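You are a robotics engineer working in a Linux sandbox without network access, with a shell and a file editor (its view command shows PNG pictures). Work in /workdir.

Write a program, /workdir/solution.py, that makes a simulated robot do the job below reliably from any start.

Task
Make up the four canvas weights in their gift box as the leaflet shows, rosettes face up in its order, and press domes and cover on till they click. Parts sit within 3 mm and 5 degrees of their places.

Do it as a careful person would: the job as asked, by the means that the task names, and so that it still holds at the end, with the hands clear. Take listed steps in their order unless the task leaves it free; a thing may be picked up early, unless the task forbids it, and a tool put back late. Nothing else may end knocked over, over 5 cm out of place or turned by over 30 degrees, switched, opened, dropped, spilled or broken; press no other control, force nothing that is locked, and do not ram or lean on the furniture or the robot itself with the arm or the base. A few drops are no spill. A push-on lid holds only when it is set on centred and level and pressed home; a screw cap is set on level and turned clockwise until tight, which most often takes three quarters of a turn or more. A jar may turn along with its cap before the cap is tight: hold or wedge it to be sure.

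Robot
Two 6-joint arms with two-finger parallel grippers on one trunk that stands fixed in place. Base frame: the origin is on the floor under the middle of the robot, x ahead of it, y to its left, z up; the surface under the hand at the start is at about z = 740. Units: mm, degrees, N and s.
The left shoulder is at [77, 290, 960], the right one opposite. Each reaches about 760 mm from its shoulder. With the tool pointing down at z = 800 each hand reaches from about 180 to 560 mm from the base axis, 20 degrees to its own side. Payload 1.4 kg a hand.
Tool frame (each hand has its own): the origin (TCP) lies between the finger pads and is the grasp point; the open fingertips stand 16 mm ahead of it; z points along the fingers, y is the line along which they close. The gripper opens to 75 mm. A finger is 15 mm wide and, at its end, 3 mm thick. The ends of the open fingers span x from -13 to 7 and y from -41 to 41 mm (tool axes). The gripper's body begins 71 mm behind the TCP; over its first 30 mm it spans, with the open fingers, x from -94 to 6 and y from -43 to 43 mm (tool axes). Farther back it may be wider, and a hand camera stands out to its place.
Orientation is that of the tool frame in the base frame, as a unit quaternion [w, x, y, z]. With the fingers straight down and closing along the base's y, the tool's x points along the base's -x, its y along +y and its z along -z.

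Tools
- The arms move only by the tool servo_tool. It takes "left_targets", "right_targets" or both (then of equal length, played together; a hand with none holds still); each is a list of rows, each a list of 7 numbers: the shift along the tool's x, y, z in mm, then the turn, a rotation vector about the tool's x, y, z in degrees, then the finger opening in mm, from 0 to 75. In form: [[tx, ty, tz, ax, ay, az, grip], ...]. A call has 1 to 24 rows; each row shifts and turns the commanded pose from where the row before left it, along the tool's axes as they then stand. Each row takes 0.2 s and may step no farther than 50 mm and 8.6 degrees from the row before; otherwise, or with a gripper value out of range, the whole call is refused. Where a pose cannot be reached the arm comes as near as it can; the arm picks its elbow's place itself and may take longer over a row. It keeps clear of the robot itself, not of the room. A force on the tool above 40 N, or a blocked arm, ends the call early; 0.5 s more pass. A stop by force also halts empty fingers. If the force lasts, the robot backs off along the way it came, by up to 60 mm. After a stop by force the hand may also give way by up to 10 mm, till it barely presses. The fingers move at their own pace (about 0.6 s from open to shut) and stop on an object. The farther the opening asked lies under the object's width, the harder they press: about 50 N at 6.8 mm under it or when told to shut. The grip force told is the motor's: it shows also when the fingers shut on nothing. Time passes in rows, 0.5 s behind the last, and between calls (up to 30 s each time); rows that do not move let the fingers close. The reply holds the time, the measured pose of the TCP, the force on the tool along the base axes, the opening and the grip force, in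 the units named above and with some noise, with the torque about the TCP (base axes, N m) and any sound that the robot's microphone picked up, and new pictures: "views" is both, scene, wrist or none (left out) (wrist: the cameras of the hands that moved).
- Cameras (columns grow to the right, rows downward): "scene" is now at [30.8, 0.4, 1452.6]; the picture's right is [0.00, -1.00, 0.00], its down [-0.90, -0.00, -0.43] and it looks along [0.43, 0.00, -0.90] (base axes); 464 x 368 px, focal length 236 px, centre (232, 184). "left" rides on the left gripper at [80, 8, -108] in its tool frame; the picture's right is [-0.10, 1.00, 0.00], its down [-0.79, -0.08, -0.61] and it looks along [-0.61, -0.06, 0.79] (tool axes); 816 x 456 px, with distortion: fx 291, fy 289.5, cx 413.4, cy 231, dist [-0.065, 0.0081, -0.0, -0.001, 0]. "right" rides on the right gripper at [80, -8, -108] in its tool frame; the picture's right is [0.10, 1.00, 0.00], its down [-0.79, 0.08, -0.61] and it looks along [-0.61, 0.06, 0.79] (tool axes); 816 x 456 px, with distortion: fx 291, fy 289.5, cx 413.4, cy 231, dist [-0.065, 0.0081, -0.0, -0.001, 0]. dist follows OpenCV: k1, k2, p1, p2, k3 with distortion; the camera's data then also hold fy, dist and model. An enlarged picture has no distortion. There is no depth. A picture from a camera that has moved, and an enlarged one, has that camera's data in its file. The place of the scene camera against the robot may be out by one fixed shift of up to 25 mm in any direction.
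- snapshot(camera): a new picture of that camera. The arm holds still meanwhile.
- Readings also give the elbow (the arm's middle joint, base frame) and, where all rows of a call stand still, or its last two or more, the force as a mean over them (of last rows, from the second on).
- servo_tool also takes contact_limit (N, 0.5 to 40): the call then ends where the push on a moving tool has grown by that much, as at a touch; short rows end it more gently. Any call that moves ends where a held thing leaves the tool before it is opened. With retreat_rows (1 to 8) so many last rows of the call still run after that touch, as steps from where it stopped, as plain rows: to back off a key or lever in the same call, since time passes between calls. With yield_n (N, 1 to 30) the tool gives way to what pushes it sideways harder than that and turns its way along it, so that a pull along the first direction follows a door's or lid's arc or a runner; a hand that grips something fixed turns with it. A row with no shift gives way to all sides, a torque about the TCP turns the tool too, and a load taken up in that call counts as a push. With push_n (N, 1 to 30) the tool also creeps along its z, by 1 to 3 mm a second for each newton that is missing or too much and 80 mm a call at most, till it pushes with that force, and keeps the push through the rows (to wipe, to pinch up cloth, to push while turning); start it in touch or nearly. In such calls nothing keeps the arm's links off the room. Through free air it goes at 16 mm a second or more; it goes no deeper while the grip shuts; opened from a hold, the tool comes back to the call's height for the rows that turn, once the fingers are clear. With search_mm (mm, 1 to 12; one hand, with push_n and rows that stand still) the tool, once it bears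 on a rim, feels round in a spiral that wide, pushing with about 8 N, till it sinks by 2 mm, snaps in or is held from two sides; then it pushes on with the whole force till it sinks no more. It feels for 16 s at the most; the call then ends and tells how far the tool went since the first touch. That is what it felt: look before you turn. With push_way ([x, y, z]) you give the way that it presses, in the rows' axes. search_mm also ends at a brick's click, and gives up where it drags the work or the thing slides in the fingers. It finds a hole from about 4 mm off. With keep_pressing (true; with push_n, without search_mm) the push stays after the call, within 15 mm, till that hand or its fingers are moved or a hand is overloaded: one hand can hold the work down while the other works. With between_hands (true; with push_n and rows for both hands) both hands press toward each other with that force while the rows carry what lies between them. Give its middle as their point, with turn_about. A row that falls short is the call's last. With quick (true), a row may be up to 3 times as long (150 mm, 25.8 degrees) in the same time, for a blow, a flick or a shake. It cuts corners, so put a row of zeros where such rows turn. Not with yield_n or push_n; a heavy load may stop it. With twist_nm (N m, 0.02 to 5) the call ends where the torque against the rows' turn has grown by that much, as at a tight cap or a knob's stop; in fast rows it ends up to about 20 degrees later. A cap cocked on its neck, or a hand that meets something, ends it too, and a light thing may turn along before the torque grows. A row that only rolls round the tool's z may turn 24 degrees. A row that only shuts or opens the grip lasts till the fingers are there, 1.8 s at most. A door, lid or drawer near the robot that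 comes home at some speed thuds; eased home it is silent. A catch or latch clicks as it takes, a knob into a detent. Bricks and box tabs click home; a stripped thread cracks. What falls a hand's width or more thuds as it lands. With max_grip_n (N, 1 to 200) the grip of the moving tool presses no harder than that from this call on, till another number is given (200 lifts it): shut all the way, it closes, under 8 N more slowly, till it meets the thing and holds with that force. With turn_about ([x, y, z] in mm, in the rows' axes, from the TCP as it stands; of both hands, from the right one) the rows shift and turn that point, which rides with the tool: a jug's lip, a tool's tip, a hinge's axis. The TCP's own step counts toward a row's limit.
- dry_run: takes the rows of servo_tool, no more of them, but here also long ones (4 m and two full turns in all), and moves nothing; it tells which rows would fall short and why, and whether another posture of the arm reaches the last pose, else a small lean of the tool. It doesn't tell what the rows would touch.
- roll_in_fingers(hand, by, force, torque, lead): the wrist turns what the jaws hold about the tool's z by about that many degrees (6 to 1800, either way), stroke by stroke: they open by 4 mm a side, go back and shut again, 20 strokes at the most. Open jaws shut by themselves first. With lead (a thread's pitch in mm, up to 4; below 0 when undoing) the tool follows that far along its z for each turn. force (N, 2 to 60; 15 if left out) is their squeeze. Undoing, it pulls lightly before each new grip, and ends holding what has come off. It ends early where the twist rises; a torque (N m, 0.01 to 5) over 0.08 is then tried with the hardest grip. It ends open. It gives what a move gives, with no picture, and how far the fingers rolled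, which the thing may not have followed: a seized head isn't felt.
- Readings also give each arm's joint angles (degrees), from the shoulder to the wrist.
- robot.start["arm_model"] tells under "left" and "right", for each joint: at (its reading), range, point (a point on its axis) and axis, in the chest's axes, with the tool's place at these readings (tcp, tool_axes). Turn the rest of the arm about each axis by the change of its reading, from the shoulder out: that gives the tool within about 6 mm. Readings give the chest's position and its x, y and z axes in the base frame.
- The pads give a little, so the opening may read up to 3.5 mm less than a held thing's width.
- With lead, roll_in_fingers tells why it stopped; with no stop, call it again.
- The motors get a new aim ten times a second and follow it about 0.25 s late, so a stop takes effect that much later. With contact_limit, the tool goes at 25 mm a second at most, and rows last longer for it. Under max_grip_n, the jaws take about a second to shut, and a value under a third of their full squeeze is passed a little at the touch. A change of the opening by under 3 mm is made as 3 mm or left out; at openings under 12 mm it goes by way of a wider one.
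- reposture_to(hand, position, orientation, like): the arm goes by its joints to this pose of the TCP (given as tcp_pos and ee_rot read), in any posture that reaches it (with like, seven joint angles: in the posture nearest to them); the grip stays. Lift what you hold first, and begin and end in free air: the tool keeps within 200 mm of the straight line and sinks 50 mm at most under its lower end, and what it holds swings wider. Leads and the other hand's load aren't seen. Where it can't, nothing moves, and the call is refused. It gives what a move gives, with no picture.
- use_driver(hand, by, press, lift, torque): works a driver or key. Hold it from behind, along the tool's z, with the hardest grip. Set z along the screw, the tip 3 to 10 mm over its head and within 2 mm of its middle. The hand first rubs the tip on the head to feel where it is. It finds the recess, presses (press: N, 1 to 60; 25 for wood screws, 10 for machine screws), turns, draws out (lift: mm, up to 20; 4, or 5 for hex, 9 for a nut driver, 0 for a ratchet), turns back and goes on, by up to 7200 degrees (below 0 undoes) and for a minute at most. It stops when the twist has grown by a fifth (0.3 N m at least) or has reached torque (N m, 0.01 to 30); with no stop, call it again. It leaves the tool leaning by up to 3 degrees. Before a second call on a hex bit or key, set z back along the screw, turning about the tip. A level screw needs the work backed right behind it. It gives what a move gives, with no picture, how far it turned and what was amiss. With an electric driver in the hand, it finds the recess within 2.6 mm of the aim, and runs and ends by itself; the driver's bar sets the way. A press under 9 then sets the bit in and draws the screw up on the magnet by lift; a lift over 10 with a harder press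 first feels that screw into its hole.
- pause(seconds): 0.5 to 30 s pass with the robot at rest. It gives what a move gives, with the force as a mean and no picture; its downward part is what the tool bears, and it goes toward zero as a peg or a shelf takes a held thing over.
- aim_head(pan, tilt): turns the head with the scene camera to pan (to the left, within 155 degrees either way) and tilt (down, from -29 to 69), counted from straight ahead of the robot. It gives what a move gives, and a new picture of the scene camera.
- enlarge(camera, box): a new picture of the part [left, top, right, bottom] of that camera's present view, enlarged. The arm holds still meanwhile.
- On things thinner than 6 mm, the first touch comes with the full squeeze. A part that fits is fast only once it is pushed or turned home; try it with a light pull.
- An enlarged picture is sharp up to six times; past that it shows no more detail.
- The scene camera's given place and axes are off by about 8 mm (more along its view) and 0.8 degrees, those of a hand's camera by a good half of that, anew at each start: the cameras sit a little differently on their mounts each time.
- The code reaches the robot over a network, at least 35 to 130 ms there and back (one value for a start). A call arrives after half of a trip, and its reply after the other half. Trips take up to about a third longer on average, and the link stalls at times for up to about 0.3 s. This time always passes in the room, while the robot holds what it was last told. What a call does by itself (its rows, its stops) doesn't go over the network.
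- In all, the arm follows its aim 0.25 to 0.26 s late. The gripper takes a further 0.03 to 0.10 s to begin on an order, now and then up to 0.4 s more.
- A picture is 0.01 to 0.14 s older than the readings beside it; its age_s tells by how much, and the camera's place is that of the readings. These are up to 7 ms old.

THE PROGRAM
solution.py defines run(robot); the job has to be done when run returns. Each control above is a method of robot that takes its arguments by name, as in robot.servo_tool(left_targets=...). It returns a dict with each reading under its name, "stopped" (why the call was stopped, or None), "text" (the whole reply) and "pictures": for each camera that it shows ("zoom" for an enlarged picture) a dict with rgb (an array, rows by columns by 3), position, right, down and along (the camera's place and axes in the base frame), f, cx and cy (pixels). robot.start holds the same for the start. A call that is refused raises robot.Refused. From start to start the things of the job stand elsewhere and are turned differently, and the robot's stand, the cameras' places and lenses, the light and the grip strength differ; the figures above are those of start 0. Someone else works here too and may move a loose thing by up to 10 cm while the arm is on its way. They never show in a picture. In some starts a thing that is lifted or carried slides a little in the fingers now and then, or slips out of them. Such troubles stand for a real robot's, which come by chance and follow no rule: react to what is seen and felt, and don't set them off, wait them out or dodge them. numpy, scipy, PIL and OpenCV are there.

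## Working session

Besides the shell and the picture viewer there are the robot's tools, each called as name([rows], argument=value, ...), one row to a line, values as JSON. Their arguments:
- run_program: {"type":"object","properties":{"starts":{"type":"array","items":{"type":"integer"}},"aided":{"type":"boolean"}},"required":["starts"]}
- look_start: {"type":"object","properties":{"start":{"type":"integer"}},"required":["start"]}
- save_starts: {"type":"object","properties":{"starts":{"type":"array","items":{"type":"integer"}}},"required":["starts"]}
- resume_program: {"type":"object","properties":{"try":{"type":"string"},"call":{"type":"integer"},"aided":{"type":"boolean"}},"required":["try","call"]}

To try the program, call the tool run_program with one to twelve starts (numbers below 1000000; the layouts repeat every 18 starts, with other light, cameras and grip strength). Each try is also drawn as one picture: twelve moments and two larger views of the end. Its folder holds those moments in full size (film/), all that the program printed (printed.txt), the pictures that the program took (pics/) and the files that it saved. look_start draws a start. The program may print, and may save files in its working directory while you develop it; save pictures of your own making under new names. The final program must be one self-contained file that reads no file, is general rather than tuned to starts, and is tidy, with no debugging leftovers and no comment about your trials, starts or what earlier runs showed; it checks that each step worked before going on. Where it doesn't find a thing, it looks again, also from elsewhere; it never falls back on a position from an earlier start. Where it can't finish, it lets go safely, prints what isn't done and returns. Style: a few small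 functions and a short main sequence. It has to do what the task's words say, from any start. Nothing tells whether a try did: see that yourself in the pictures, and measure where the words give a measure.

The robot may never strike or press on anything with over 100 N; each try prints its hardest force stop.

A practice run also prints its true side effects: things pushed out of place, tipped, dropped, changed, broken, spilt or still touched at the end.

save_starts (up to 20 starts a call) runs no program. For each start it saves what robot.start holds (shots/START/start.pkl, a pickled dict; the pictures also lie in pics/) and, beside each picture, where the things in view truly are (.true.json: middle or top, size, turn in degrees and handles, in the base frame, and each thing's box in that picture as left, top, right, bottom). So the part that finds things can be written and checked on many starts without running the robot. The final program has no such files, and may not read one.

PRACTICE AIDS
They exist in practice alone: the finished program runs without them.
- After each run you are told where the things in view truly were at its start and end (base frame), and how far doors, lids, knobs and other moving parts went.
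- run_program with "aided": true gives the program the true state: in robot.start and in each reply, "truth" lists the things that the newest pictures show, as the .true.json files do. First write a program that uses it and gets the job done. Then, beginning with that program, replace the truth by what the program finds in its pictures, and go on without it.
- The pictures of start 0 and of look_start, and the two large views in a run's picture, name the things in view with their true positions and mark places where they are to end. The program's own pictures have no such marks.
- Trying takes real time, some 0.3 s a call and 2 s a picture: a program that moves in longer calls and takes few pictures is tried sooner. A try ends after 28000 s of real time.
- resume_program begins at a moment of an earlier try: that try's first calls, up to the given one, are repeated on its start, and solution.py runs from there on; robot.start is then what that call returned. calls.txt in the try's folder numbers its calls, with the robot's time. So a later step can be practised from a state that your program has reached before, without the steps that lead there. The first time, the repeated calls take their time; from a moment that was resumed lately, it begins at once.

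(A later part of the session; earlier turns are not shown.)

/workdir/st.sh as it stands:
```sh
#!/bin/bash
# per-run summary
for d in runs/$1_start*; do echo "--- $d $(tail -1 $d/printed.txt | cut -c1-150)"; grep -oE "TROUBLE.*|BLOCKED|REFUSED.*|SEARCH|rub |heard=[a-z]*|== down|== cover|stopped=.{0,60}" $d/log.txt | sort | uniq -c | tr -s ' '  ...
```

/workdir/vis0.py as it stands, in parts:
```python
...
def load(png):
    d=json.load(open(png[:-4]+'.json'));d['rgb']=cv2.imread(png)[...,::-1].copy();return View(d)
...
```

run_program(starts=[36,38,39,40,42,43,44,45])

```text
start 36: the program ran to its end; ended at 1295 s after 929 calls; force stops 0; side effects: none; picture: runs/035_start36/film.png
truly, at the start (base frame, mm): gift box base middle [373.0, 23.0, 748.0], turned -92.0 degrees; weight shell middle [211.0, 226.0, 750.0], turned 2.0 degrees; steel slug middle [407.0, 199.0, 746.0], turned 107.0 degrees; rosette disc middle [455.0, -213.0, 757.0], turned -72.0 degrees; weight shell middle [229.0, 306.0, 750.0], turned 127.0 degrees; steel slug middle [230.0, 160.0, 746.0], turned -166.0 degrees; rosette disc middle [367.0, -167.0, 757.0], turned -72.0 degrees; weight shell middle [316.0, 301.0, 750.0], turned 116.0 degrees; steel slug middle [393.0, 264.0, 746.0], turned -174.0 degrees; rosette disc middle [433.0, -146.0, 757.0], turned -72.0 degrees; weight shell middle [228.0, 75.0, 750.0], turned 47.0 degrees; steel slug middle [316.0, 227.0, 746.0], turned -72.0 degrees; rosette disc middle [388.0, -234.0, 757.0], turned -72.0 degrees; gold-rimmed dome middle [251.0, -40.0, 749.0], turned 109.0 degrees; gold-rimmed dome middle [274.0, -165.0, 749.0], turned 102.0 degrees; gold-rimmed dome middle [394.0, -345.0, 749.0], turned -34.0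 degrees
truly, at the end (base frame, mm): gift box base middle [370.0, 22.0, 748.0], turned -91.0 degrees; weight shell middle [369.0, -6.0, 760.0], turned 90.0 degrees; steel slug middle [369.0, -6.0, 760.0], turned 66.0 degrees; rosette disc middle [455.0, -213.0, 757.0], turned -72.0 degrees; weight shell middle [371.0, 107.0, 760.0], turned 63.0 degrees; steel slug middle [368.0, -62.0, 760.0], turned 127.0 degrees; rosette disc middle [367.0, -167.0, 757.0], turned -72.0 degrees; weight shell middle [370.0, 50.0, 760.0], turned 46.0 degrees; steel slug middle [371.0, 107.0, 765.0], turned 148.0 degrees; rosette disc middle [433.0, -146.0, 757.0], turned -72.0 degrees; weight shell middle [369.0, -62.0, 760.0], turned -8.0 degrees; steel slug middle [370.0, 50.0, 765.0], turned -112.0 degrees; rosette disc middle [388.0, -234.0, 757.0], turned -72.0 degrees; gold-rimmed dome middle [251.0, -40.0, 749.0], turned 109.0 degrees; gold-rimmed dome middle [274.0, -165.0, 749.0], turned 102.0 degrees; gold-rimmed dome middle [394.0, -345.0, 749.0], turned -34.0 degrees
Not done: slugs, discs, domes, cover (the slug part is not in the fingers).

start 38: the program ran to its end; ended at 327 s after 251 calls; force stops 0; side effects: none; picture: runs/035_start38/film.png
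truly, at the start (base frame, mm): gift box base middle [465.0, -37.0, 748.0], turned -87.0 degrees; weight shell middle [325.0, 123.0, 750.0], turned -173.0 degrees; steel slug middle [507.0, 169.0, 746.0], turned 161.0 degrees; rosette disc middle [494.0, -300.0, 757.0], turned -91.0 degrees; weight shell middle [313.0, 241.0, 750.0], turned 23.0 degrees; steel slug middle [617.0, 217.0, 746.0], turned 172.0 degrees; rosette disc middle [425.0, -229.0, 757.0], turned -91.0 degrees; weight shell middle [433.0, 168.0, 750.0], turned -5.0 degrees; steel slug middle [383.0, 264.0, 746.0], turned -152.0 degrees; rosette disc middle [495.0, -230.0, 757.0], turned -91.0 degrees; weight shell middle [349.0, -66.0, 750.0], turned 71.0 degrees; steel slug middle [564.0, 119.0, 746.0], turned -149.0 degrees; rosette disc middle [424.0, -299.0, 757.0], turned -91.0 degrees; gold-rimmed dome middle [345.0, 8.0, 749.0], turned -78.0 degrees; gold-rimmed dome middle [321.0, -283.0, 749.0], turned 133.0 degrees; gold-rimmed dome middle [430.0, -408.0, 749.0], turned -91.0 degrees
truly, at the end (base frame, mm): gift box base middle [464.0, -37.0, 748.0], turned -87.0 degrees; weight shell middle [466.0, -65.0, 760.0], turned 177.0 degrees; steel slug middle [507.0, 169.0, 746.0], turned 161.0 degrees; rosette disc middle [494.0, -300.0, 757.0], turned -91.0 degrees; weight shell middle [460.0, 46.0, 760.0], turned 64.0 degrees; steel slug middle [617.0, 217.0, 746.0], turned 172.0 degrees; rosette disc middle [425.0, -229.0, 757.0], turned -91.0 degrees; weight shell middle [463.0, -9.0, 760.0], turned 85.0 degrees; steel slug middle [383.0, 264.0, 746.0], turned -152.0 degrees; rosette disc middle [495.0, -230.0, 757.0], turned -91.0 degrees; weight shell middle [469.0, -121.0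, 760.0], turned 103.0 degrees; steel slug middle [564.0, 119.0, 746.0], turned -149.0 degrees; rosette disc middle [424.0, -299.0, 757.0], turned -91.0 degrees; gold-rimmed dome middle [345.0, 8.0, 749.0], turned -78.0 degrees; gold-rimmed dome middle [321.0, -283.0, 749.0], turned 133.0 degrees; gold-rimmed dome middle [430.0, -408.0, 749.0], turned -91.0 degrees
Not done: slugs, discs, domes, cover (the right arm stopped: right hand out of reach, approached as far as the arm can).
While clearing the hands: the right arm stopped: right hand out of reach, approached as far as the arm can
While clearing the hands: the right arm stopped: right hand out of reach, approached as far as the arm can

start 39: the program ran to its end; ended at 98 s after 58 calls; force stops 0; side effects: none; picture: runs/035_start39/film.png
truly, at the start (base frame, mm): gift box base middle [455.0, 81.0, 748.0], turned -90.0 degrees; weight shell middle [362.0, 51.0, 750.0], turned 113.0 degrees; steel slug middle [550.0, 225.0, 746.0], turned 174.0 degrees; rosette disc middle [583.0, -202.0, 757.0], turned -82.0 degrees; weight shell middle [306.0, 308.0, 750.0], turned 125.0 degrees; steel slug middle [560.0, 291.0, 746.0], turned 78.0 degrees; rosette disc middle [503.0, -142.0, 757.0], turned -82.0 degrees; weight shell middle [414.0, 282.0, 750.0], turned -84.0 degrees; steel slug middle [498.0, 254.0, 746.0], turned 66.0 degrees; rosette disc middle [573.0, -132.0, 757.0], turned -82.0 degrees; weight shell middle [391.0, 357.0, 750.0], turned 144.0 degrees; steel slug middle [533.0, 367.0, 746.0], turned -168.0 degrees; rosette disc middle [513.0, -212.0, 757.0], turned -82.0 degrees; gold-rimmed dome middle [417.0, -314.0, 749.0], turned 21.0 degrees; gold-rimmed dome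 middle [414.0, -104.0, 749.0], turned 56.0 degrees; gold-rimmed dome middle [359.0, 139.0, 749.0], turned -82.0 degrees
truly, at the end (base frame, mm): gift box base middle [455.0, 81.0, 748.0], turned -90.0 degrees; weight shell middle [362.0, 51.0, 750.0], turned 113.0 degrees; steel slug middle [550.0, 225.0, 746.0], turned 174.0 degrees; rosette disc middle [583.0, -202.0, 757.0], turned -82.0 degrees; weight shell middle [306.0, 308.0, 750.0], turned 125.0 degrees; steel slug middle [560.0, 291.0, 746.0], turned 78.0 degrees; rosette disc middle [503.0, -142.0, 757.0], turned -82.0 degrees; weight shell middle [414.0, 282.0, 750.0], turned -84.0 degrees; steel slug middle [498.0, 254.0, 746.0], turned 66.0 degrees; rosette disc middle [573.0, -132.0, 757.0], turned -82.0 degrees; weight shell middle [391.0, 357.0, 750.0], turned 144.0 degrees; steel slug middle [533.0, 367.0, 746.0], turned -168.0 degrees; rosette disc middle [513.0, -212.0, 757.0], turned -82.0 degrees; gold-rimmed dome middle [417.0, -314.0, 749.0], turned 21.0 degrees; gold-rimmed dome middle [414.0, -104.0, 749.0], turned 56.0 degrees; gold-rimmed dome middle [359.0, 139.0, 749.0], turned -82.0 degrees
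Not done: shells, slugs, discs, domes, cover (the right arm stopped: right hand out of reach, approached as far as the arm can).

start 40: the program ran to its end; ended at 526 s after 418 calls; force stops 0; side effects: none; picture: runs/035_start40/film.png
truly, at the start (base frame, mm): gift box base middle [495.0, 144.0, 748.0], turned -92.0 degrees; weight shell middle [421.0, 441.0, 750.0], turned 168.0 degrees; steel slug middle [378.0, 53.0, 746.0], turned -173.0 degrees; rosette disc middle [594.0, -101.0, 757.0], turned -80.0 degrees; weight shell middle [395.0, 212.0, 750.0], turned 70.0 degrees; steel slug middle [532.0, 398.0, 746.0], turned 175.0 degrees; rosette disc middle [513.0, -43.0, 757.0], turned -80.0 degrees; weight shell middle [372.0, 126.0, 750.0], turned -156.0 degrees; steel slug middle [459.0, 352.0, 746.0], turned 156.0 degrees; rosette disc middle [582.0, -32.0, 757.0], turned -80.0 degrees; weight shell middle [582.0, 302.0, 750.0], turned -38.0 degrees; steel slug middle [609.0, 386.0, 746.0], turned 98.0 degrees; rosette disc middle [525.0, -112.0, 757.0], turned -80.0 degrees; gold-rimmed dome middle [351.0, -66.0, 749.0], turned -53.0 degrees; gold-rimmed dome middle [569.0, -219.0, 749.0], turned -4.0 degrees; gold-rimmed dome middle [412.0, -297.0, 749.0], turned -8.0 degrees
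truly, at the end (base frame, mm): gift box base middle [495.0, 144.0, 748.0], turned -92.0 degrees; weight shell middle [497.0, 228.0, 760.0], turned 140.0 degrees; steel slug middle [492.0, 59.0, 760.0], turned 89.0 degrees; rosette disc middle [594.0, -101.0, 757.0], turned -80.0 degrees; weight shell middle [493.0, 116.0, 760.0], turned 152.0 degrees; steel slug middle [498.0, 228.0, 760.0], turned 108.0 degrees; rosette disc middle [513.0, -43.0, 757.0], turned -80.0 degrees; weight shell middle [492.0, 60.0, 760.0], turned -49.0 degrees; steel slug middle [493.0, 116.0, 760.0], turned -142.0 degrees; rosette disc middle [582.0, -32.0, 757.0], turned -80.0 degrees; weight shell middle [496.0, 172.0, 760.0], turned -73.0 degrees; steel slug middle [496.0, 172.0, 760.0], turned 41.0 degrees; rosette disc middle [525.0, -112.0, 757.0], turned -80.0 degrees; gold-rimmed dome middle [351.0, -66.0, 749.0], turned -53.0 degrees; gold-rimmed dome middle [569.0, -219.0, 749.0], turned -4.0 degrees; gold-rimmed dome middle [412.0, -297.0, 749.0], turned -8.0 degrees
Not done: discs, domes, cover (the left arm stopped: left hand out of reach, approached as far as the arm can).
While clearing the hands: the left arm stopped: left hand out of reach, approached as far as the arm can
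While clearing the hands: the left arm stopped: left hand out of reach, approached as far as the arm can

start 42: the program ran to its end; ended at 978 s after 772 calls; force stops 0; side effects: none; picture: runs/035_start42/film.png
truly, at the start (base frame, mm): gift box base middle [430.0, 9.0, 748.0], turned -88.0 degrees; weight shell middle [275.0, 127.0, 750.0], turned 88.0 degrees; steel slug middle [245.0, 297.0, 746.0], turned -152.0 degrees; rosette disc middle [579.0, -238.0, 757.0], turned -65.0 degrees; weight shell middle [342.0, 277.0, 750.0], turned 23.0 degrees; steel slug middle [252.0, 208.0, 746.0], turned -7.0 degrees; rosette disc middle [486.0, -205.0, 757.0], turned -65.0 degrees; weight shell middle [240.0, 36.0, 750.0], turned 169.0 degrees; steel slug middle [603.0, 208.0, 746.0], turned -164.0 degrees; rosette disc middle [549.0, -175.0, 757.0], turned -65.0 degrees; weight shell middle [438.0, 235.0, 750.0], turned 105.0 degrees; steel slug middle [505.0, 250.0, 746.0], turned -10.0 degrees; rosette disc middle [516.0, -268.0, 757.0], turned -65.0 degrees; gold-rimmed dome middle [270.0, -171.0, 749.0], turned -80.0 degrees; gold-rimmed dome middle [346.0, 139.0, 749.0], turned -9.0 degrees; gold-rimmed dome middle [318.0, -16.0, 749.0], turned -17.0 degrees
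truly, at the end (base frame, mm): gift box base middle [430.0, 9.0, 748.0], turned -88.0 degrees; weight shell middle [431.0, -19.0, 760.0], turned -179.0 degrees; steel slug middle [426.0, 94.0, 760.0], turned 137.0 degrees; rosette disc middle [426.0, 93.0, 769.0], turned -23.0 degrees; weight shell middle [426.0, 93.0, 760.0], turned 1.0 degrees; steel slug middle [432.0, -75.0, 760.0], turned 84.0 degrees; rosette disc middle [429.0, 38.0, 769.0], turned -142.0 degrees; weight shell middle [433.0, -75.0, 760.0], turned -164.0 degrees; steel slug middle [431.0, -18.0, 760.0], turned 164.0 degrees; rosette disc middle [431.0, -19.0, 769.0], turned -27.0 degrees; weight shell middle [429.0, 38.0, 760.0], turned 65.0 degrees; rosette disc middle [432.0, -75.0, 769.0], turned -66.0 degrees; gold-rimmed dome middle [431.0, -19.0, 775.0], turned -163.0 degrees; gold-rimmed dome middle [426.0, 93.0, 775.0], turned -23.0 degrees; gold-rimmed dome middle [429.0, 38.0, 775.0], turned -15.0 degrees; gold-rimmed dome middle [433.0, -75.0, 775.0], turned -12.0 degrees
The box is made up and closed.

start 43: the program ran to its end; ended at 1152 s after 969 calls; force stops 0; side effects: none; picture: runs/035_start43/film.png
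truly, at the start (base frame, mm): gift box base middle [469.0, 61.0, 748.0], turned -95.0 degrees; weight shell middle [299.0, 253.0, 750.0], turned -173.0 degrees; steel slug middle [392.0, 118.0, 746.0], turned -69.0 degrees; rosette disc middle [580.0, -188.0, 757.0], turned -101.0 degrees; weight shell middle [379.0, 368.0, 750.0], turned -48.0 degrees; steel slug middle [381.0, -21.0, 746.0], turned 86.0 degrees; rosette disc middle [525.0, -106.0, 757.0], turned -101.0 degrees; weight shell middle [314.0, -52.0, 750.0], turned 154.0 degrees; steel slug middle [432.0, 234.0, 746.0], turned -8.0 degrees; rosette disc middle [594.0, -119.0, 757.0], turned -101.0 degrees; weight shell middle [573.0, 308.0, 750.0], turned -109.0 degrees; steel slug middle [436.0, 285.0, 746.0], turned -82.0 degrees; rosette disc middle [511.0, -174.0, 757.0], turned -101.0 degrees; gold-rimmed dome middle [321.0, 139.0, 749.0], turned -128.0 degrees; gold-rimmed dome middle [493.0, -321.0, 749.0], turned 109.0 degrees; gold-rimmed dome middle [318.0, -140.0, 749.0], turned 32.0 degrees
truly, at the end (base frame, mm): gift box base middle [468.0, 60.0, 748.0], turned -95.0 degrees; weight shell middle [465.0, 33.0, 760.0], turned 90.0 degrees; steel slug middle [465.0, 33.0, 760.0], turned 17.0 degrees; rosette disc middle [474.0, 144.0, 769.0], turned -50.0 degrees; weight shell middle [474.0, 144.0, 760.0], turned -142.0 degrees; steel slug middle [461.0, -23.0, 760.0], turned -28.0 degrees; rosette disc middle [469.0, 89.0, 769.0], turned -80.0 degrees; weight shell middle [461.0, -23.0, 760.0], turned 35.0 degrees; steel slug middle [469.0, 89.0, 760.0], turned -38.0 degrees; rosette disc middle [465.0, 32.0, 769.0], turned -78.0 degrees; weight shell middle [470.0, 89.0, 760.0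], turned -76.0 degrees; steel slug middle [474.0, 144.0, 760.0], turned -131.0 degrees; rosette disc middle [460.0, -23.0, 769.0], turned -67.0 degrees; gold-rimmed dome middle [474.0, 144.0, 775.0], turned -174.0 degrees; gold-rimmed dome middle [461.0, -23.0, 775.0], turned 40.0 degrees; gold-rimmed dome middle [470.0, 89.0, 775.0], turned -75.0 degrees
The box is made up and closed.

start 44: the program ran to its end; ended at 1414 s after 771 calls; force stops 0; side effects: weight cup on the floor; picture: runs/035_start44/film.png
truly, at the start (base frame, mm): gift box base middle [455.0, 127.0, 748.0], turned -95.0 degrees; weight shell middle [448.0, 381.0, 750.0], turned 97.0 degrees; steel slug middle [282.0, 180.0, 746.0], turned -29.0 degrees; rosette disc middle [531.0, -141.0, 757.0], turned -90.0 degrees; weight shell middle [351.0, 225.0, 750.0], turned 59.0 degrees; steel slug middle [324.0, 300.0, 746.0], turned 95.0 degrees; rosette disc middle [461.0, -71.0, 757.0], turned -90.0 degrees; weight shell middle [392.0, 307.0, 750.0], turned -80.0 degrees; steel slug middle [608.0, 425.0, 746.0], turned 82.0 degrees; rosette disc middle [531.0, -71.0, 757.0], turned -90.0 degrees; weight shell middle [319.0, 390.0, 750.0], turned 63.0 degrees; steel slug middle [480.0, 299.0, 746.0], turned 103.0 degrees; rosette disc middle [461.0, -141.0, 757.0], turned -90.0 degrees; gold-rimmed dome middle [363.0, -28.0, 749.0], turned -15.0 degrees; gold-rimmed dome middle [456.0, -239.0, 749.0], turned 61.0 degrees; gold-rimmed dome middle [324.0, -213.0, 749.0], turned -44.0 degrees
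truly, at the end (base frame, mm): gift box base middle [453.0, 128.0, 748.0], turned -95.0 degrees; weight shell middle [450.0, 100.0, 760.0], turned 131.0 degrees; steel slug middle [282.0, 180.0, 746.0], turned -29.0 degrees; rosette disc middle [531.0, -141.0, 757.0], turned -90.0 degrees; weight shell middle [446.0, 44.0, 760.0], turned 85.0 degrees; steel slug middle [328.0, 219.0, 746.0], turned 89.0 degrees; rosette disc middle [461.0, -71.0, 757.0], turned -90.0 degrees; rosette disc middle [531.0, -71.0, 757.0], turned -90.0 degrees; weight shell middle [455.0, 156.0, 760.0], turned 83.0 degrees; steel slug middle [480.0, 299.0, 746.0], turned 103.0 degrees; rosette disc middle [461.0, -141.0, 757.0], turned -90.0 degrees; gold-rimmed dome middle [363.0, -28.0, 749.0], turned -15.0 degrees; gold-rimmed dome middle [456.0, -239.0, 749.0], turned 61.0 degrees; gold-rimmed dome middle [324.0, -213.0, 749.0], turned -44.0 degrees; gold-rimmed dome middle [368.0, 80.0, 749.0], turned -168.0 degrees; box cover middle [565.0, 223.0, 760.0], turned -87.0 degrees
Not done: shells, slugs, discs, domes, cover (no shell part is in sight).

start 45: the program ran to its end; ended at 1019 s after 777 calls; force stops 0; side effects: none; picture: runs/035_start45/film.png
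truly, at the start (base frame, mm): gift box base middle [452.0, 115.0, 748.0], turned -87.0 degrees; weight shell middle [289.0, 309.0, 750.0], turned -171.0 degrees; steel slug middle [518.0, 405.0, 746.0], turned 99.0 degrees; rosette disc middle [623.0, -120.0, 757.0], turned -85.0 degrees; weight shell middle [303.0, 230.0, 750.0], turned -33.0 degrees; steel slug middle [313.0, 426.0, 746.0], turned 67.0 degrees; rosette disc middle [547.0, -56.0, 757.0], turned -85.0 degrees; weight shell middle [375.0, 321.0, 750.0], turned -98.0 degrees; steel slug middle [583.0, 328.0, 746.0], turned -125.0 degrees; rosette disc middle [617.0, -50.0, 757.0], turned -85.0 degrees; weight shell middle [464.0, 279.0, 750.0], turned -12.0 degrees; steel slug middle [628.0, 399.0, 746.0], turned -44.0 degrees; rosette disc middle [554.0, -126.0, 757.0], turned -85.0 degrees; gold-rimmed dome middle [303.0, -167.0, 749.0], turned -151.0 degrees; gold-rimmed dome middle [441.0, -231.0, 749.0], turned 20.0 degrees; gold-rimmed dome middle [300.0, 122.0, 749.0], turned 137.0 degrees
truly, at the end (base frame, mm): gift box base middle [452.0, 116.0, 748.0], turned -87.0 degrees; weight shell middle [451.0, 144.0, 760.0], turned 135.0 degrees; steel slug middle [451.0, 144.0, 760.0], turned 112.0 degrees; rosette disc middle [448.0, 201.0, 769.0], turned -52.0 degrees; weight shell middle [456.0, 32.0, 760.0], turned -143.0 degrees; steel slug middle [448.0, 200.0, 760.0], turned -3.0 degrees; rosette disc middle [450.0, 145.0, 769.0], turned -62.0 degrees; weight shell middle [448.0, 200.0, 760.0], turned -115.0 degrees; steel slug middle [456.0, 33.0, 760.0], turned -174.0 degrees; rosette disc middle [453.0, 89.0, 769.0], turned -86.0 degrees; weight shell middle [453.0, 89.0, 760.0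], turned -177.0 degrees; rosette disc middle [456.0, 33.0, 769.0], turned -51.0 degrees; gold-rimmed dome middle [453.0, 89.0, 775.0], turned 119.0 degrees; gold-rimmed dome middle [456.0, 32.0, 775.0], turned -58.0 degrees; gold-rimmed dome middle [448.0, 200.0, 775.0], turned 129.0 degrees; gold-rimmed dome middle [451.0, 144.0, 775.0], turned 93.0 degrees
The box is made up and closed.
```

```bash
cd /workdir; ./st.sh 035; for s in 39 38 40; do echo "=== $s"; n=$(grep -n -m1 "out of" runs/035_start$s/trace.txt | cut -d: -f1); sed -n "$((n-4)),$((n+3))p" runs/035_start$s/trace.txt | cut -c1-260; done
```

```text
--- runs/035_start36 Not done: slugs, discs, domes, cover (the slug part is not in the fingers).
 1 TROUBLE the left arm stopped: left hand out of reach, approached as far as the arm can; 1 TROUBLE the shell part is not where it was; 10 TROUBLE the slug part is not in the fingers; 22 rub ; 1 stopped=stopped in row 1 (left hand): the held thing left the tool; ;
--- runs/035_start38 While clearing the hands: the right arm stopped: right hand out of reach, approached as far as the arm can
 11 TROUBLE the right arm stopped: right hand out of reach, approached as far as the arm can;
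--- runs/035_start39 Not done: shells, slugs, discs, domes, cover (the right arm stopped: right hand out of reach, approached as far as the arm can).

--- runs/035_start40 While clearing the hands: the left arm stopped: left hand out of reach, approached as far as the arm can
 11 TROUBLE the left arm stopped: left hand out of reach, approached as far as the arm can; 1 TROUBLE the left arm stopped: stopped in row 5 (left hand): the held thing left the tool; the commanded pose is now the measured one; 1 stopped=stopped in row 5 (left hand): the held thing left the tool; ;
--- runs/035_start42 The box is made up and closed.
 1 == cover; 1 REFUSED it found no way there; nothing moved loc=[0.4 1.0 0.5] z=0.52 sup=0.85 looks=0.88 left hand out of reach, a=row 1 (row 1: the arm would meet the robot's body; short by 7.0 mm and 1.0 degrees) TROUBLE the left arm stopped: left hand out of reach, approached as far as the arm can; 1 TROUBLE the left arm stopped: left hand out of reach, approached as far as the arm can; 5 heard=snap;
--- runs/035_start43 The box is made up and closed.
 1 == cover; 1 == down; 3 BLOCKED; 1 TROUBLE the cover does not go down on the box; 5 heard=snap;
--- runs/035_start44 Not done: shells, slugs, discs, domes, cover (no shell part is in sight).
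 1 BLOCKED; 45 SEARCH; 8 TROUBLE no shell part is in sight; 1 TROUBLE the left arm stopped: stopped in row 11 (left hand): the held thing left the tool; the commanded pose is now the measured one; 1 TROUBLE the shell part does not come to rest over its seat; 3 TROUBLE the shell part is out of reach; 1 heard=thud; 1 stopped=stopped in row 11 (left hand): the held thing left the tool;;
--- runs/035_start45 The box is made up and closed.
 1 == cover; 1 == down; 1 BLOCKED; 5 heard=snap;
=== 39
48 v9 r rows10 g75 [424.8, 22.0, 850.2] F[-5.5, -3.6, -0.1] w75.1 gf0 q[40.8, 60.7, 0.0, 42.0, 71.2, 83.7, -17.5] 
49 v9 r rows1 g-1 [425.6, 22.7, 849.9] F[-4.9, -2.6, -1.0] w75.1 gf0 q[40.8, 61.0, 0.0, 41.4, 71.3, 83.7, -17.5] 
51 v10 r rows10 g75 [395.9, 57.9, 851.7] F[2.2, 1.4, 0.5] w75.1 gf0 q[43.8, 60.8, 0.0, 41.7, 71.1, 87.7, 25.6] 
52 v10 r rows1 g-1 [394.0, 56.5, 849.4] F[3.8, 1.9, -0.2] w75.1 gf0 q[43.8, 60.7, 0.0, 42.4, 70.9, 87.7, 25.6] 
54 v11 r rows24 g75 [484.7, -1.8, 937.4] F[-2.6, -0.5, 0.9] w75.1 gf0 q[32.4, 62.9, 0.0, 17.9, 82.2, 87.7, 23.4] {'right hand out of reach, ': "row 7 (row 7: the arm can't take that pose from this posture; short by 8.0 mm and 1.0 degrees)"}
55 v11 r rows1 g-1 [484.8, -1.5, 937.3] F[-1.2, -0.8, 0.6] w75.1 gf0 q[32.4, 62.8, 0.0, 18.2, 82.0, 87.8, 23.4] 
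56 v11 r rows24 g75 [390.2, -511.0, 981.7] F[2.2, -1.3, 1.5] w75.1 gf0 q[-35.1, 30.7, 0.0, 64.4, 77.7, 87.4, 13.1] 
57 v11 r rows11 g75 [123.2, -575.8, 986.4] F[0.5, -1.9, 1.1] w75.1 gf0 q[-79.8, 10.8, 0.0, 91.2, 76.8, 87.1, 6.1] 
=== 38
219 v36 r rows1 g57 [470.8, -125.4, 780.7] F[0.2, 1.1, -0.1] w56.8 gf0 q[26.2, 59.9, 0.0, 60.5, 62.6, 88.1, -43.4] 
220 v36 r rows4 g57 [471.7, -126.6, 809.0] F[2.8, 1.1, -0.2] w56.8 gf0 q[26.0, 58.0, 0.0, 57.6, 67.5, 88.1, -43.4] 
221 v36 r rows3 g75 [470.5, -124.6, 809.5] F[3.3, 2.0, -0.7] w74.6 gf0 q[26.6, 57.6, 0.0, 58.4, 66.8, 89.2, -42.3] 
222 v36 r rows1 g-1 [469.2, -125.1, 808.7] F[2.4, 1.5, -0.3] w74.6 gf0 q[26.6, 57.4, 0.0, 58.9, 66.6, 89.2, -42.3] 
224 v37 r rows24 g75 [466.9, -129.7, 902.1] F[-3.4, -2.2, -1.8] w74.6 gf0 q[26.3, 56.0, 0.0, 40.4, 87.5, 89.3, -42.5] {'right hand out of reach, ': 'row 3 (row 3: joint 4 at its end (1 is at the shoulder); short by 5.0 mm and 0.0 degrees)'}
225 v37 r rows1 g-1 [466.4, -129.4, 900.2] F[4.3, 1.7, 1.2] w74.6 gf0 q[26.3, 55.8, 0.0, 41.1, 86.9, 89.2, -42.4] 
226 v37 r rows24 g75 [465.9, -129.7, 900.5] F[0.4, 0.6, 1.0] w74.6 gf0 q[26.3, 55.9, 0.0, 41.0, 87.3, 89.2, -42.4] {'right hand out of reach, ': 'row 1 (row 1: joint 4 at its end (1 is at the shoulder); short by 7.0 mm and 0.0 degrees)'}
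227 v37 r rows1 g-1 [465.9, -129.2, 900.3] F[0.8, 0.9, 0.1] w74.6 gf0 q[26.4, 55.9, 0.0, 41.0, 87.2, 89.2, -42.4] 
=== 40
386 v58 l rows1 g39 [492.5, 65.3, 790.3] F[-1.2, 1.0, 0.1] w39.1 gf0 q[33.3, 60.0, 0.0, 57.7, 66.1, 89.8, -107.2] 
387 v58 l rows4 g39 [492.2, 67.7, 816.5] F[-1.0, 1.0, -0.5] w39.1 gf0 q[33.1, 58.3, 0.0, 55.0, 70.9, 89.8, -107.4] 
388 v58 l rows3 g75 [491.9, 65.2, 806.2] F[2.6, -1.3, -0.6] w75.0 gf0 q[33.9, 58.0, 0.0, 58.1, 67.0, 91.3, -106.5] 
389 v58 l rows1 g-1 [491.8, 65.2, 806.2] F[2.4, -2.4, 0.3] w75.0 gf0 q[33.9, 58.0, 0.0, 58.1, 67.0, 91.3, -106.5] 
391 v59 l rows24 g75 [489.5, 68.6, 899.9] F[-1.8, 1.1, -1.1] w75.0 gf0 q[33.8, 56.0, 0.0, 40.6, 87.2, 91.6, -106.6] {'left hand out of reach, a': 'row 3 (row 3: joint 4 at its end (1 is at the shoulder); short by 6.0 mm and 1.0 degrees)'}
392 v59 l rows1 g-1 [489.2, 68.2, 900.5] F[-0.8, 0.0, 0.2] w75.0 gf0 q[33.9, 56.0, 0.0, 40.4, 87.4, 91.6, -106.6] 
393 v59 l rows24 g75 [488.9, 69.2, 900.6] F[1.4, -1.4, 0.1] w75.0 gf0 q[33.8, 56.0, 0.0, 40.4, 87.6, 91.6, -106.6] {'left hand out of reach, a': 'row 1 (row 1: joint 4 at its end (1 is at the shoulder); short by 9.0 mm and 1.0 degrees)'}
394 v59 l rows1 g-1 [488.7, 69.2, 898.4] F[-2.3, 2.4, -0.7] w75.0 gf0 q[33.8, 56.0, 0.0, 40.8, 87.3, 91.5, -106.6] 
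```

```bash
cd /workdir && for s in 36 42; do echo "=== $s"; n=$(grep -n -m1 "out of" runs/035_start$s/trace.txt | cut -d: -f1); sed -n "$((n-5)),$((n+2))p" runs/035_start$s/trace.txt | cut -c1-260; done; for s in 36 40 44; do echo "=== slip $s"; n=$(grep -n -m1 "left the tool" runs/035_start$s/trace.txt | cut -d: -f1); sed -n "$((n-4)),$((n+2))p" runs/035_start$s/trace.txt | cut -c1-230; done; python3 -c "
import pickle;d=pickle.load(open('shots/15/start.pkl','rb'));print(d['arm_model']['left']['range'])"
```

```text
=== 36
118 v19 l rows1 g-1 [365.1, -63.7, 780.9] F[-0.7, 0.5, -0.3] w46.4 gf19 q[53.2, 60.6, 0.0, 58.3, 59.6, 86.6, -54.6] 
119 v19 l rows1 g56 [364.8, -64.2, 781.0] F[0.7, -0.9, 0.4] w56.8 gf0 q[53.2, 60.6, 0.0, 58.3, 59.6, 86.7, -54.6] 
120 v19 l rows4 g56 [365.4, -62.2, 807.5] F[1.5, -1.5, -0.1] w56.8 gf0 q[53.0, 58.6, 0.0, 55.9, 64.2, 86.6, -54.7] 
121 v19 l rows5 g75 [362.3, -63.3, 806.8] F[1.9, -2.7, 0.0] w74.4 gf0 q[54.2, 55.4, 0.0, 62.2, 61.1, 87.1, -68.9] 
122 v19 l rows1 g-1 [362.4, -63.2, 806.5] F[2.6, -3.1, -0.5] w74.4 gf0 q[54.2, 55.5, 0.0, 62.2, 61.0, 87.1, -68.9] 
124 v20 l rows15 g66 [208.7, 219.0, 806.2] F[0.8, -1.2, -0.2] w65.6 gf0 q[34.4, 12.4, 0.0, 137.7, 39.8, 91.1, -18.7] {'left hand out of reach, a': "row 15 (row 15: the arm would meet the robot's body; short by 19.0 mm and 1.0 degrees)"}
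125 v20 l rows1 g-1 [208.5, 218.7, 806.0] F[-0.8, -0.1, 0.2] w65.6 gf0 q[34.5, 12.4, 0.0, 137.7, 39.8, 91.0, -18.7] 
126 v20 l rows24 g66 [113.5, 567.2, 979.9] F[0.0, -2.0, -0.1] w65.6 gf0 q[-80.7, 8.5, 0.0, 95.4, 74.9, 87.1, 1.3] 
=== 42
150 v27 l rows1 g-1 [431.0, -27.3, 785.4] F[-0.1, 0.6, -0.4] w47.0 gf16 q[36.6, 54.8, 0.0, 69.2, 53.2, 90.4, 101.8] 
151 v27 l rows1 g57 [430.8, -27.5, 785.4] F[0.1, 0.3, 0.7] w57.0 gf0 q[36.6, 54.8, 0.0, 69.2, 53.2, 90.4, 101.8] 
152 v27 l rows4 g57 [430.9, -25.4, 813.3] F[-1.2, 0.1, -0.9] w57.0 gf0 q[36.4, 52.5, 0.0, 66.8, 58.2, 90.4, 101.7] 
153 v27 l rows3 g75 [429.9, -25.8, 812.3] F[2.4, -1.2, -0.6] w75.0 gf0 q[36.8, 52.1, 0.0, 67.6, 57.7, 91.3, 102.3] 
154 v27 l rows1 g-1 [429.8, -25.8, 812.3] F[2.1, -1.2, -0.3] w75.0 gf0 q[36.8, 52.1, 0.0, 67.6, 57.7, 91.3, 102.3] 
156 v28 l rows20 g66 [231.8, 27.6, 814.5] F[0.7, -0.6, 0.8] w66.0 gf0 q[58.2, 12.8, 0.0, 131.5, 13.0, 90.6, -0.6] {'left hand out of reach, a': "row 20 (row 20: the arm would meet the robot's body; short by 20.0 mm and 1.0 degrees)"}
157 v28 l rows1 g-1 [232.1, 28.1, 814.2] F[1.0, -0.7, -0.4] w66.0 gf0 q[58.1, 12.8, 0.0, 131.6, 12.9, 90.7, -0.7] 
158 v28 l rows24 g66 [182.1, 560.7, 968.0] F[-2.3, -2.5, -0.9] w66.0 gf0 q[-63.6, 9.4, 0.0, 96.5, 70.1, 91.9, -1.4] 
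=== slip 36
783 v106 l rows2 g39 [379.8, 103.3, 795.9] F[0.0, -0.2, 0.6] w38.4 gf0 q[21.2, 58.7, 0.0, 67.9, 72.2, 74.2, 32.3] 
784 v106 l rows2 g39 [377.5, 104.1, 792.1] F[0.4, 0.0, 0.6] w38.4 gf0 q[21.2, 58.7, 0.0, 68.9, 71.5, 74.2, 32.3] 
786 v107 l rows2 g39 [377.3, 104.0, 790.2] F[-1.1, 1.1, 0.8] w38.4 gf0 q[21.2, 58.9, 0.0, 69.0, 71.2, 74.2, 32.3] 
788 v108 l rows1 g-1 [377.8, 103.8, 790.2] F[-0.5, 0.5, 0.3] w38.4 gf0 q[21.2, 58.9, 0.0, 69.0, 71.0, 74.2, 32.4] 
789 v108 l rows1 g0 [379.4, 100.3, 793.8] F[-1.4, 0.7, 0.4] w0.0 gf0 q[21.0, 58.7, 0.0, 68.7, 71.1, 72.8, 32.5] {'stopped': 'stopped in row 1 (left hand): the held thing left the tool; the commanded pose is now the measured one', 
790 v108 l rows1 g-1 [379.1, 99.7, 794.2] F[-1.2, 0.1, -0.3] w0.0 gf0 q[21.1, 58.6, 0.0, 68.7, 71.1, 72.6, 32.5] 
791 v108 l rows1 g10 [379.4, 100.1, 794.2] F[0.4, 0.2, -0.7] w10.0 gf0 q[21.0, 58.6, 0.0, 68.7, 71.1, 72.6, 32.5] 
=== slip 40
332 v52 l rows2 g48 [383.0, 60.8, 765.2] F[-0.8, -0.9, -0.1] w48.1 gf0 q[37.3, 54.2, 0.0, 76.0, 53.2, 91.1, -2.9] 
334 v53 l rows1 g-1 [382.6, 60.4, 765.1] F[-0.3, -0.3, 0.0] w48.1 gf0 q[37.4, 54.2, 0.0, 76.1, 53.2, 91.1, -3.0] 
335 v53 l rows1 g0 [382.5, 59.9, 765.1] F[-0.2, -0.5, 0.0] w29.0 gf17 q[37.5, 54.2, 0.0, 76.1, 53.1, 91.1, -3.0] 
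336 v53 l rows3 g0 [382.9, 62.8, 776.6] F[-0.2, -0.8, -1.5] w29.0 gf16 q[37.1, 53.2, 0.0, 75.1, 55.5, 91.1, -3.2] 
338 v53 l rows21 g0 [390.3, 64.3, 821.6] F[1.3, -0.2, -0.3] w17.0 gf0 q[34.9, 50.4, 0.0, 69.5, 64.2, 91.4, 11.2] {'stopped': 'stopped in row 5 (left hand): the held thing left the tool; the commanded pose is now the measured one',
339 v53 l rows1 g-1 [389.8, 64.1, 821.6] F[-1.2, -0.5, 0.2] w0.0 gf7 q[34.9, 50.4, 0.0, 69.5, 64.2, 91.2, 11.2] 
340 v53 l rows1 g-1 [389.7, 63.9, 821.4] F[-0.7, 0.2, -0.5] w0.0 gf10 q[34.9, 50.4, 0.0, 69.5, 64.2, 91.2, 11.2] 
=== slip 44
153 v25 l rows2 g0 [454.9, 89.2, 784.5] F[1.5, -1.0, 0.4] w47.0 gf16 q[31.4, 49.7, 0.0, 78.1, 46.6, 87.3, -49.8] 
154 v25 l rows24 g0 [367.0, 486.5, 961.6] F[-0.1, 0.5, 0.7] w47.0 gf16 q[-27.9, 24.9, 0.0, 78.0, 73.7, 90.3, -27.5] 
155 v25 l rows19 g0 [90.6, 577.2, 981.6] F[0.5, 0.0, -0.6] w46.7 gf16 q[-80.9, 9.2, 0.0, 94.1, 74.9, 92.7, -7.2] 
156 v25 l rows1 g-1 [89.6, 575.6, 980.5] F[0.8, 2.4, 0.7] w46.7 gf16 q[-81.1, 9.0, 0.0, 94.6, 74.7, 92.6, -7.3] 
166 v25 l rows24 g0 [228.2, 572.5, 951.9] F[-0.3, -0.7, -1.1] w31.6 gf0 q[-54.1, 17.7, 0.0, 90.4, 70.1, 92.0, -23.6] {'stopped': 'stopped in row 11 (left hand): the held thing left the tool; the commanded pose is now the measured 
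167 v25 l rows1 g-1 [227.8, 572.9, 952.0] F[-0.8, -0.8, -0.6] w19.7 gf0 q[-54.2, 17.7, 0.0, 90.3, 70.1, 92.0, -23.6] 
168 v25 l rows1 g-1 [228.0, 572.7, 952.0] F[-0.6, -0.7, -0.5] w5.2 gf0 q[-54.2, 17.7, 0.0, 90.3, 70.1, 92.0, -23.6] 
[[-148.0, 173.0], [-88.0, 118.0], [0.0, 0.0], [2.0, 175.0], [-88.0, 88.0], [2.0, 178.0], [-118.0, 118.0]]
```

```bash
cd /workdir && cut -c1-250 runs/035_start44/log.txt | grep -v "^[0-9]*| SEARCH" | sed -n '4,200p' | tail -48
```

```text
44| BOX=[1.3 1.6 1.3] head=0.77 by=[-0.2 -0.2 0.2 0.0 0.0 0.1] map re517,-157 ye447,-88 gr516,-87 bl447,-158 do348,-46 do352,62 do312,-232 do443,-256 sl266,162 sl312,201 sl462,283 sl587,409 co548,208
45| loc=[-11.4 6.2 -3.7] z=-3.71 sup=0.29 looks=1.00 SEARCH 
45| TROUBLE no shell part is in sight
45| BOX=[0.1 0.0 -0.0] head=0.77 by=[-0.2 -0.2 0.3 0.0 0.0 0.1] map re517,-157 ye447,-88 gr516,-87 bl447,-158 do348,-46 do352,62 do312,-232 do443,-256 sl266,162 sl312,201 sl462,283 sl587,409 co548,208
45| box=0.86 moved=[-1.2 -1.4 -0.9] RES [-1.0 0.5 1.6 1.3 0.5] 0.29 0.00 RES [-6.8 3.0 2.1 -3.2 12.2] 0.35 0.00 RES [-10.1 4.1 3.4 -2.1 22.3] 0.34 0.00
46| BOX=[1.2 1.4 1.0] head=0.78 by=[1.3 -1.1 1.4 0.0 0.0 1.5] map re517,-157 ye447,-88 gr516,-87 bl447,-158 do348,-46 do312,-232 do352,62 do443,-256 sl266,162 sl312,201 sl462,282 sl587,409 co548,208
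47| loc=[-12.0 6.9 -3.6] z=-3.57 sup=0.44 looks=1.00 SEARCH 
47| TROUBLE no shell part is in sight
47| BOX=[1.2 1.4 1.0] head=0.78 by=[1.3 -1.0 1.5 0.0 0.0 1.5] map re517,-157 ye447,-88 gr516,-87 bl447,-158 do348,-46 do312,-232 do352,62 do443,-256 sl266,162 sl312,201 sl462,282 sl587,409 co548,208
47| box=0.87 moved=[-0.4 -0.3 -0.2] RES [-0.6 0.5 0.5 1.0 -0.1] 0.30 0.03 RES [-8.0 5.1 -0.3 4.0 17.2] 0.33 0.00 RES [-10.0 6.9 4.0 7.9 15.1] 0.34 0.00
48| BOX=[1.6 1.8 1.2] head=0.77 by=[-0.1 -0.2 0.2 0.0 0.0 0.1] map re517,-157 ye447,-88 gr516,-87 bl447,-158 do348,-46 do352,62 do312,-232 do443,-256 sl266,162 sl312,201 sl462,283 sl587,409 co548,208
49| loc=[-12.1 9.1 -3.7] z=-3.75 sup=0.37 looks=1.00 SEARCH 
49| TROUBLE no shell part is in sight
49| BOX=[-0.1 -0.0 0.2] head=0.78 by=[-0.1 -0.2 0.2 0.0 0.0 0.1] map re517,-157 ye447,-88 gr516,-87 bl447,-158 do348,-46 do352,62 do312,-232 do443,-256 sl266,162 sl312,201 sl462,283 sl587,409 co548,208
49| box=0.88 moved=[-1.4 -1.1 -1.0] RES [-0.7 0.5 0.8 1.0 0.4] 0.29 0.00 RES [-6.8 2.8 1.8 -4.4 11.9] 0.37 0.00 RES [-10.2 4.5 3.5 -0.0 22.2] 0.31 0.00
50| BOX=[1.5 1.1 1.0] head=0.78 by=[1.1 -1.4 1.4 0.0 0.0 1.5] map re517,-157 ye447,-88 gr516,-87 bl447,-158 do348,-46 do352,63 do312,-232 do443,-256 sl266,162 sl312,201 sl462,283 sl587,408 co548,208
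51| loc=[-12.5 8.9 -3.5] z=-3.52 sup=0.42 looks=1.00 SEARCH 
51| TROUBLE no shell part is in sight
51| BOX=[1.5 1.1 1.0] head=0.78 by=[1.1 -1.4 1.4 0.0 0.0 1.5] map re517,-157 ye447,-88 gr516,-87 bl447,-158 do348,-46 do312,-232 do352,62 do443,-256 sl266,162 sl312,201 sl462,283 sl587,408 co548,208
51| box=0.87 moved=[-0.1 -0.5 0.4] RES [-0.8 0.4 1.0 0.4 0.3] 0.30 0.00 RES [-6.9 2.5 1.6 -6.1 12.1] 0.37 0.00 RES [-7.5 4.2 -1.7 0.7 17.9] 0.41 0.00
52| BOX=[1.5 1.6 0.7] head=0.77 by=[-0.1 -0.3 0.1 0.0 0.0 0.1] map re518,-157 ye447,-88 gr516,-87 bl447,-158 do348,-46 do312,-232 do352,62 do443,-256 sl266,162 sl312,201 sl462,283 sl587,409 co548,208
53| loc=[-13.2 5.0 -3.3] z=-3.29 sup=0.52 looks=1.00 SEARCH sh451,78
53| == shell 84 None inf 0 0
53| TROUBLE the shell part is out of reach
53| BOX=[0.0 0.0 0.0] head=0.78 by=[-0.1 -0.2 0.2 0.0 0.0 0.1] map re517,-157 ye447,-88 gr516,-87 bl447,-158 do348,-46 do312,-232 do352,62 do443,-256 sl266,162 sl312,201 sl462,283 sl587,409 co548,208
53| box=0.86 moved=[-1.2 -1.6 -0.8] RES [-0.8 0.5 0.9 0.9 0.3] 0.29 0.01 RES [-6.7 2.5 1.6 -5.8 12.2] 0.37 0.00 RES [-10.2 4.1 3.3 -2.1 22.3] 0.36 0.00
54| BOX=[1.3 1.6 0.8] head=0.78 by=[1.5 -1.1 1.2 0.0 0.0 1.5] map re517,-157 ye447,-88 gr517,-87 bl447,-158 do348,-46 do312,-232 do352,62 do443,-256 sl266,162 sl312,201 sl462,283 sl587,408 co548,208
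55| loc=[-12.1 7.5 -3.4] z=-3.42 sup=0.43 looks=1.00 SEARCH 
55| TROUBLE no shell part is in sight
55| BOX=[1.3 1.6 0.9] head=0.78 by=[1.5 -1.2 1.1 0.0 0.0 1.5] map re517,-157 ye447,-88 gr516,-87 bl447,-158 do348,-46 do312,-232 do352,62 do443,-256 sl266,162 sl312,201 sl462,283 sl588,409 co548,208
55| box=0.87 moved=[-0.2 -0.2 -0.1] RES [-0.7 0.4 0.8 0.8 0.2] 0.31 0.01 RES [-8.0 5.1 -0.1 4.1 17.3] 0.36 0.00 RES [-10.2 6.9 4.3 7.6 15.2] 0.39 0.00
56| BOX=[1.5 1.7 0.9] head=0.78 by=[-0.2 -0.2 0.2 0.0 0.0 0.1] map re517,-157 ye447,-88 gr516,-87 bl447,-158 do348,-46 do312,-231 do352,63 do443,-256 sl266,162 sl312,201 sl462,283 sl587,408 co548,208
57| loc=[-12.2 6.9 -4.3] z=-4.30 sup=0.53 looks=1.00 SEARCH sh452,78
57| == shell 84 None inf 0 0
57| TROUBLE the shell part is out of reach
57| BOX=[-0.0 -0.0 0.1] head=0.77 by=[-0.2 -0.2 0.1 0.0 0.0 0.1] map re518,-157 ye447,-88 gr516,-87 bl447,-158 do348,-46 do352,62 do312,-232 do443,-256 sl266,162 sl312,201 sl462,283 sl587,409 co548,208
57| box=0.87 moved=[-1.2 -1.6 -1.2] RES [-0.5 0.5 0.5 1.2 0.5] 0.30 0.02 RES [-5.6 2.6 0.8 -5.5 4.5] 0.40 0.00 RES [-7.7 3.9 3.9 0.3 12.3] 0.33 0.00
58| BOX=[1.1 1.6 1.3] head=0.77 by=[1.5 -0.6 1.5 0.0 0.0 1.5] map re518,-157 ye447,-88 gr516,-87 bl447,-158 do348,-46 do312,-231 do352,63 do443,-256 sl266,162 sl312,201 sl462,282 sl587,408 co548,208
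58| TROUBLE no shell part is in sight
58| BOX=[1.1 1.6 1.2] head=0.77 by=[1.5 -0.6 1.5 0.0 0.0 1.5] map re517,-157 ye447,-88 gr516,-87 bl447,-158 do348,-46 do352,62 do312,-232 do443,-256 sl266,162 sl312,201 sl462,282 sl587,408 co548,208
58| box=0.88 moved=[-0.2 -0.0 0.2] RES [-0.6 0.5 0.8 0.9 0.2] 0.29 0.00 RES [-5.5 2.4 -0.1 -5.9 13.5] 0.36 0.00 RES [-6.9 2.8 2.0 -4.9 12.1] 0.39 0.00
59| BOX=[1.2 1.6 1.1] head=0.78 by=[1.5 -0.9 1.7 0.0 -0.0 1.5] map re517,-157 ye447,-88 gr516,-87 bl447,-158 do348,-46 do312,-232 do352,62 do443,-256 sl266,162 sl312,201 sl462,282 sl587,409 co548,208
60| loc=[-11.1 1.2 -3.0] z=-2.96 sup=0.49 looks=1.00 SEARCH sh459,137
60| == shell 84 None inf 0 0
60| TROUBLE the shell part is out of reach
60| BOX=[1.3 1.7 0.9] head=0.78 by=[-0.2 -0.2 0.2 0.0 0.0 0.1] map re518,-157 ye447,-88 gr516,-87 bl447,-158 do348,-46 do312,-232 do352,62 do443,-256 sl266,162 sl312,201 sl462,283 sl587,408 co548,208
60| box=0.87 moved=[-1.2 -1.5 -1.0] RES [-0.4 0.4 0.6 0.7 0.3] 0.30 0.00 RES [-6.9 2.4 1.9 -6.6 12.9] 0.37 0.00 RES [-6.9 2.7 2.1 -5.0 12.5] 0.36 0.00
61| BOX=[1.1 1.4 1.1] head=0.77 by=[1.4 -1.1 1.3 0.0 0.0 1.5] map re517,-157 ye447,-88 gr516,-87 bl447,-158 do348,-46 do312,-232 do352,62 do443,-256 sl266,162 sl312,201 sl462,282 sl587,408 co548,208
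```

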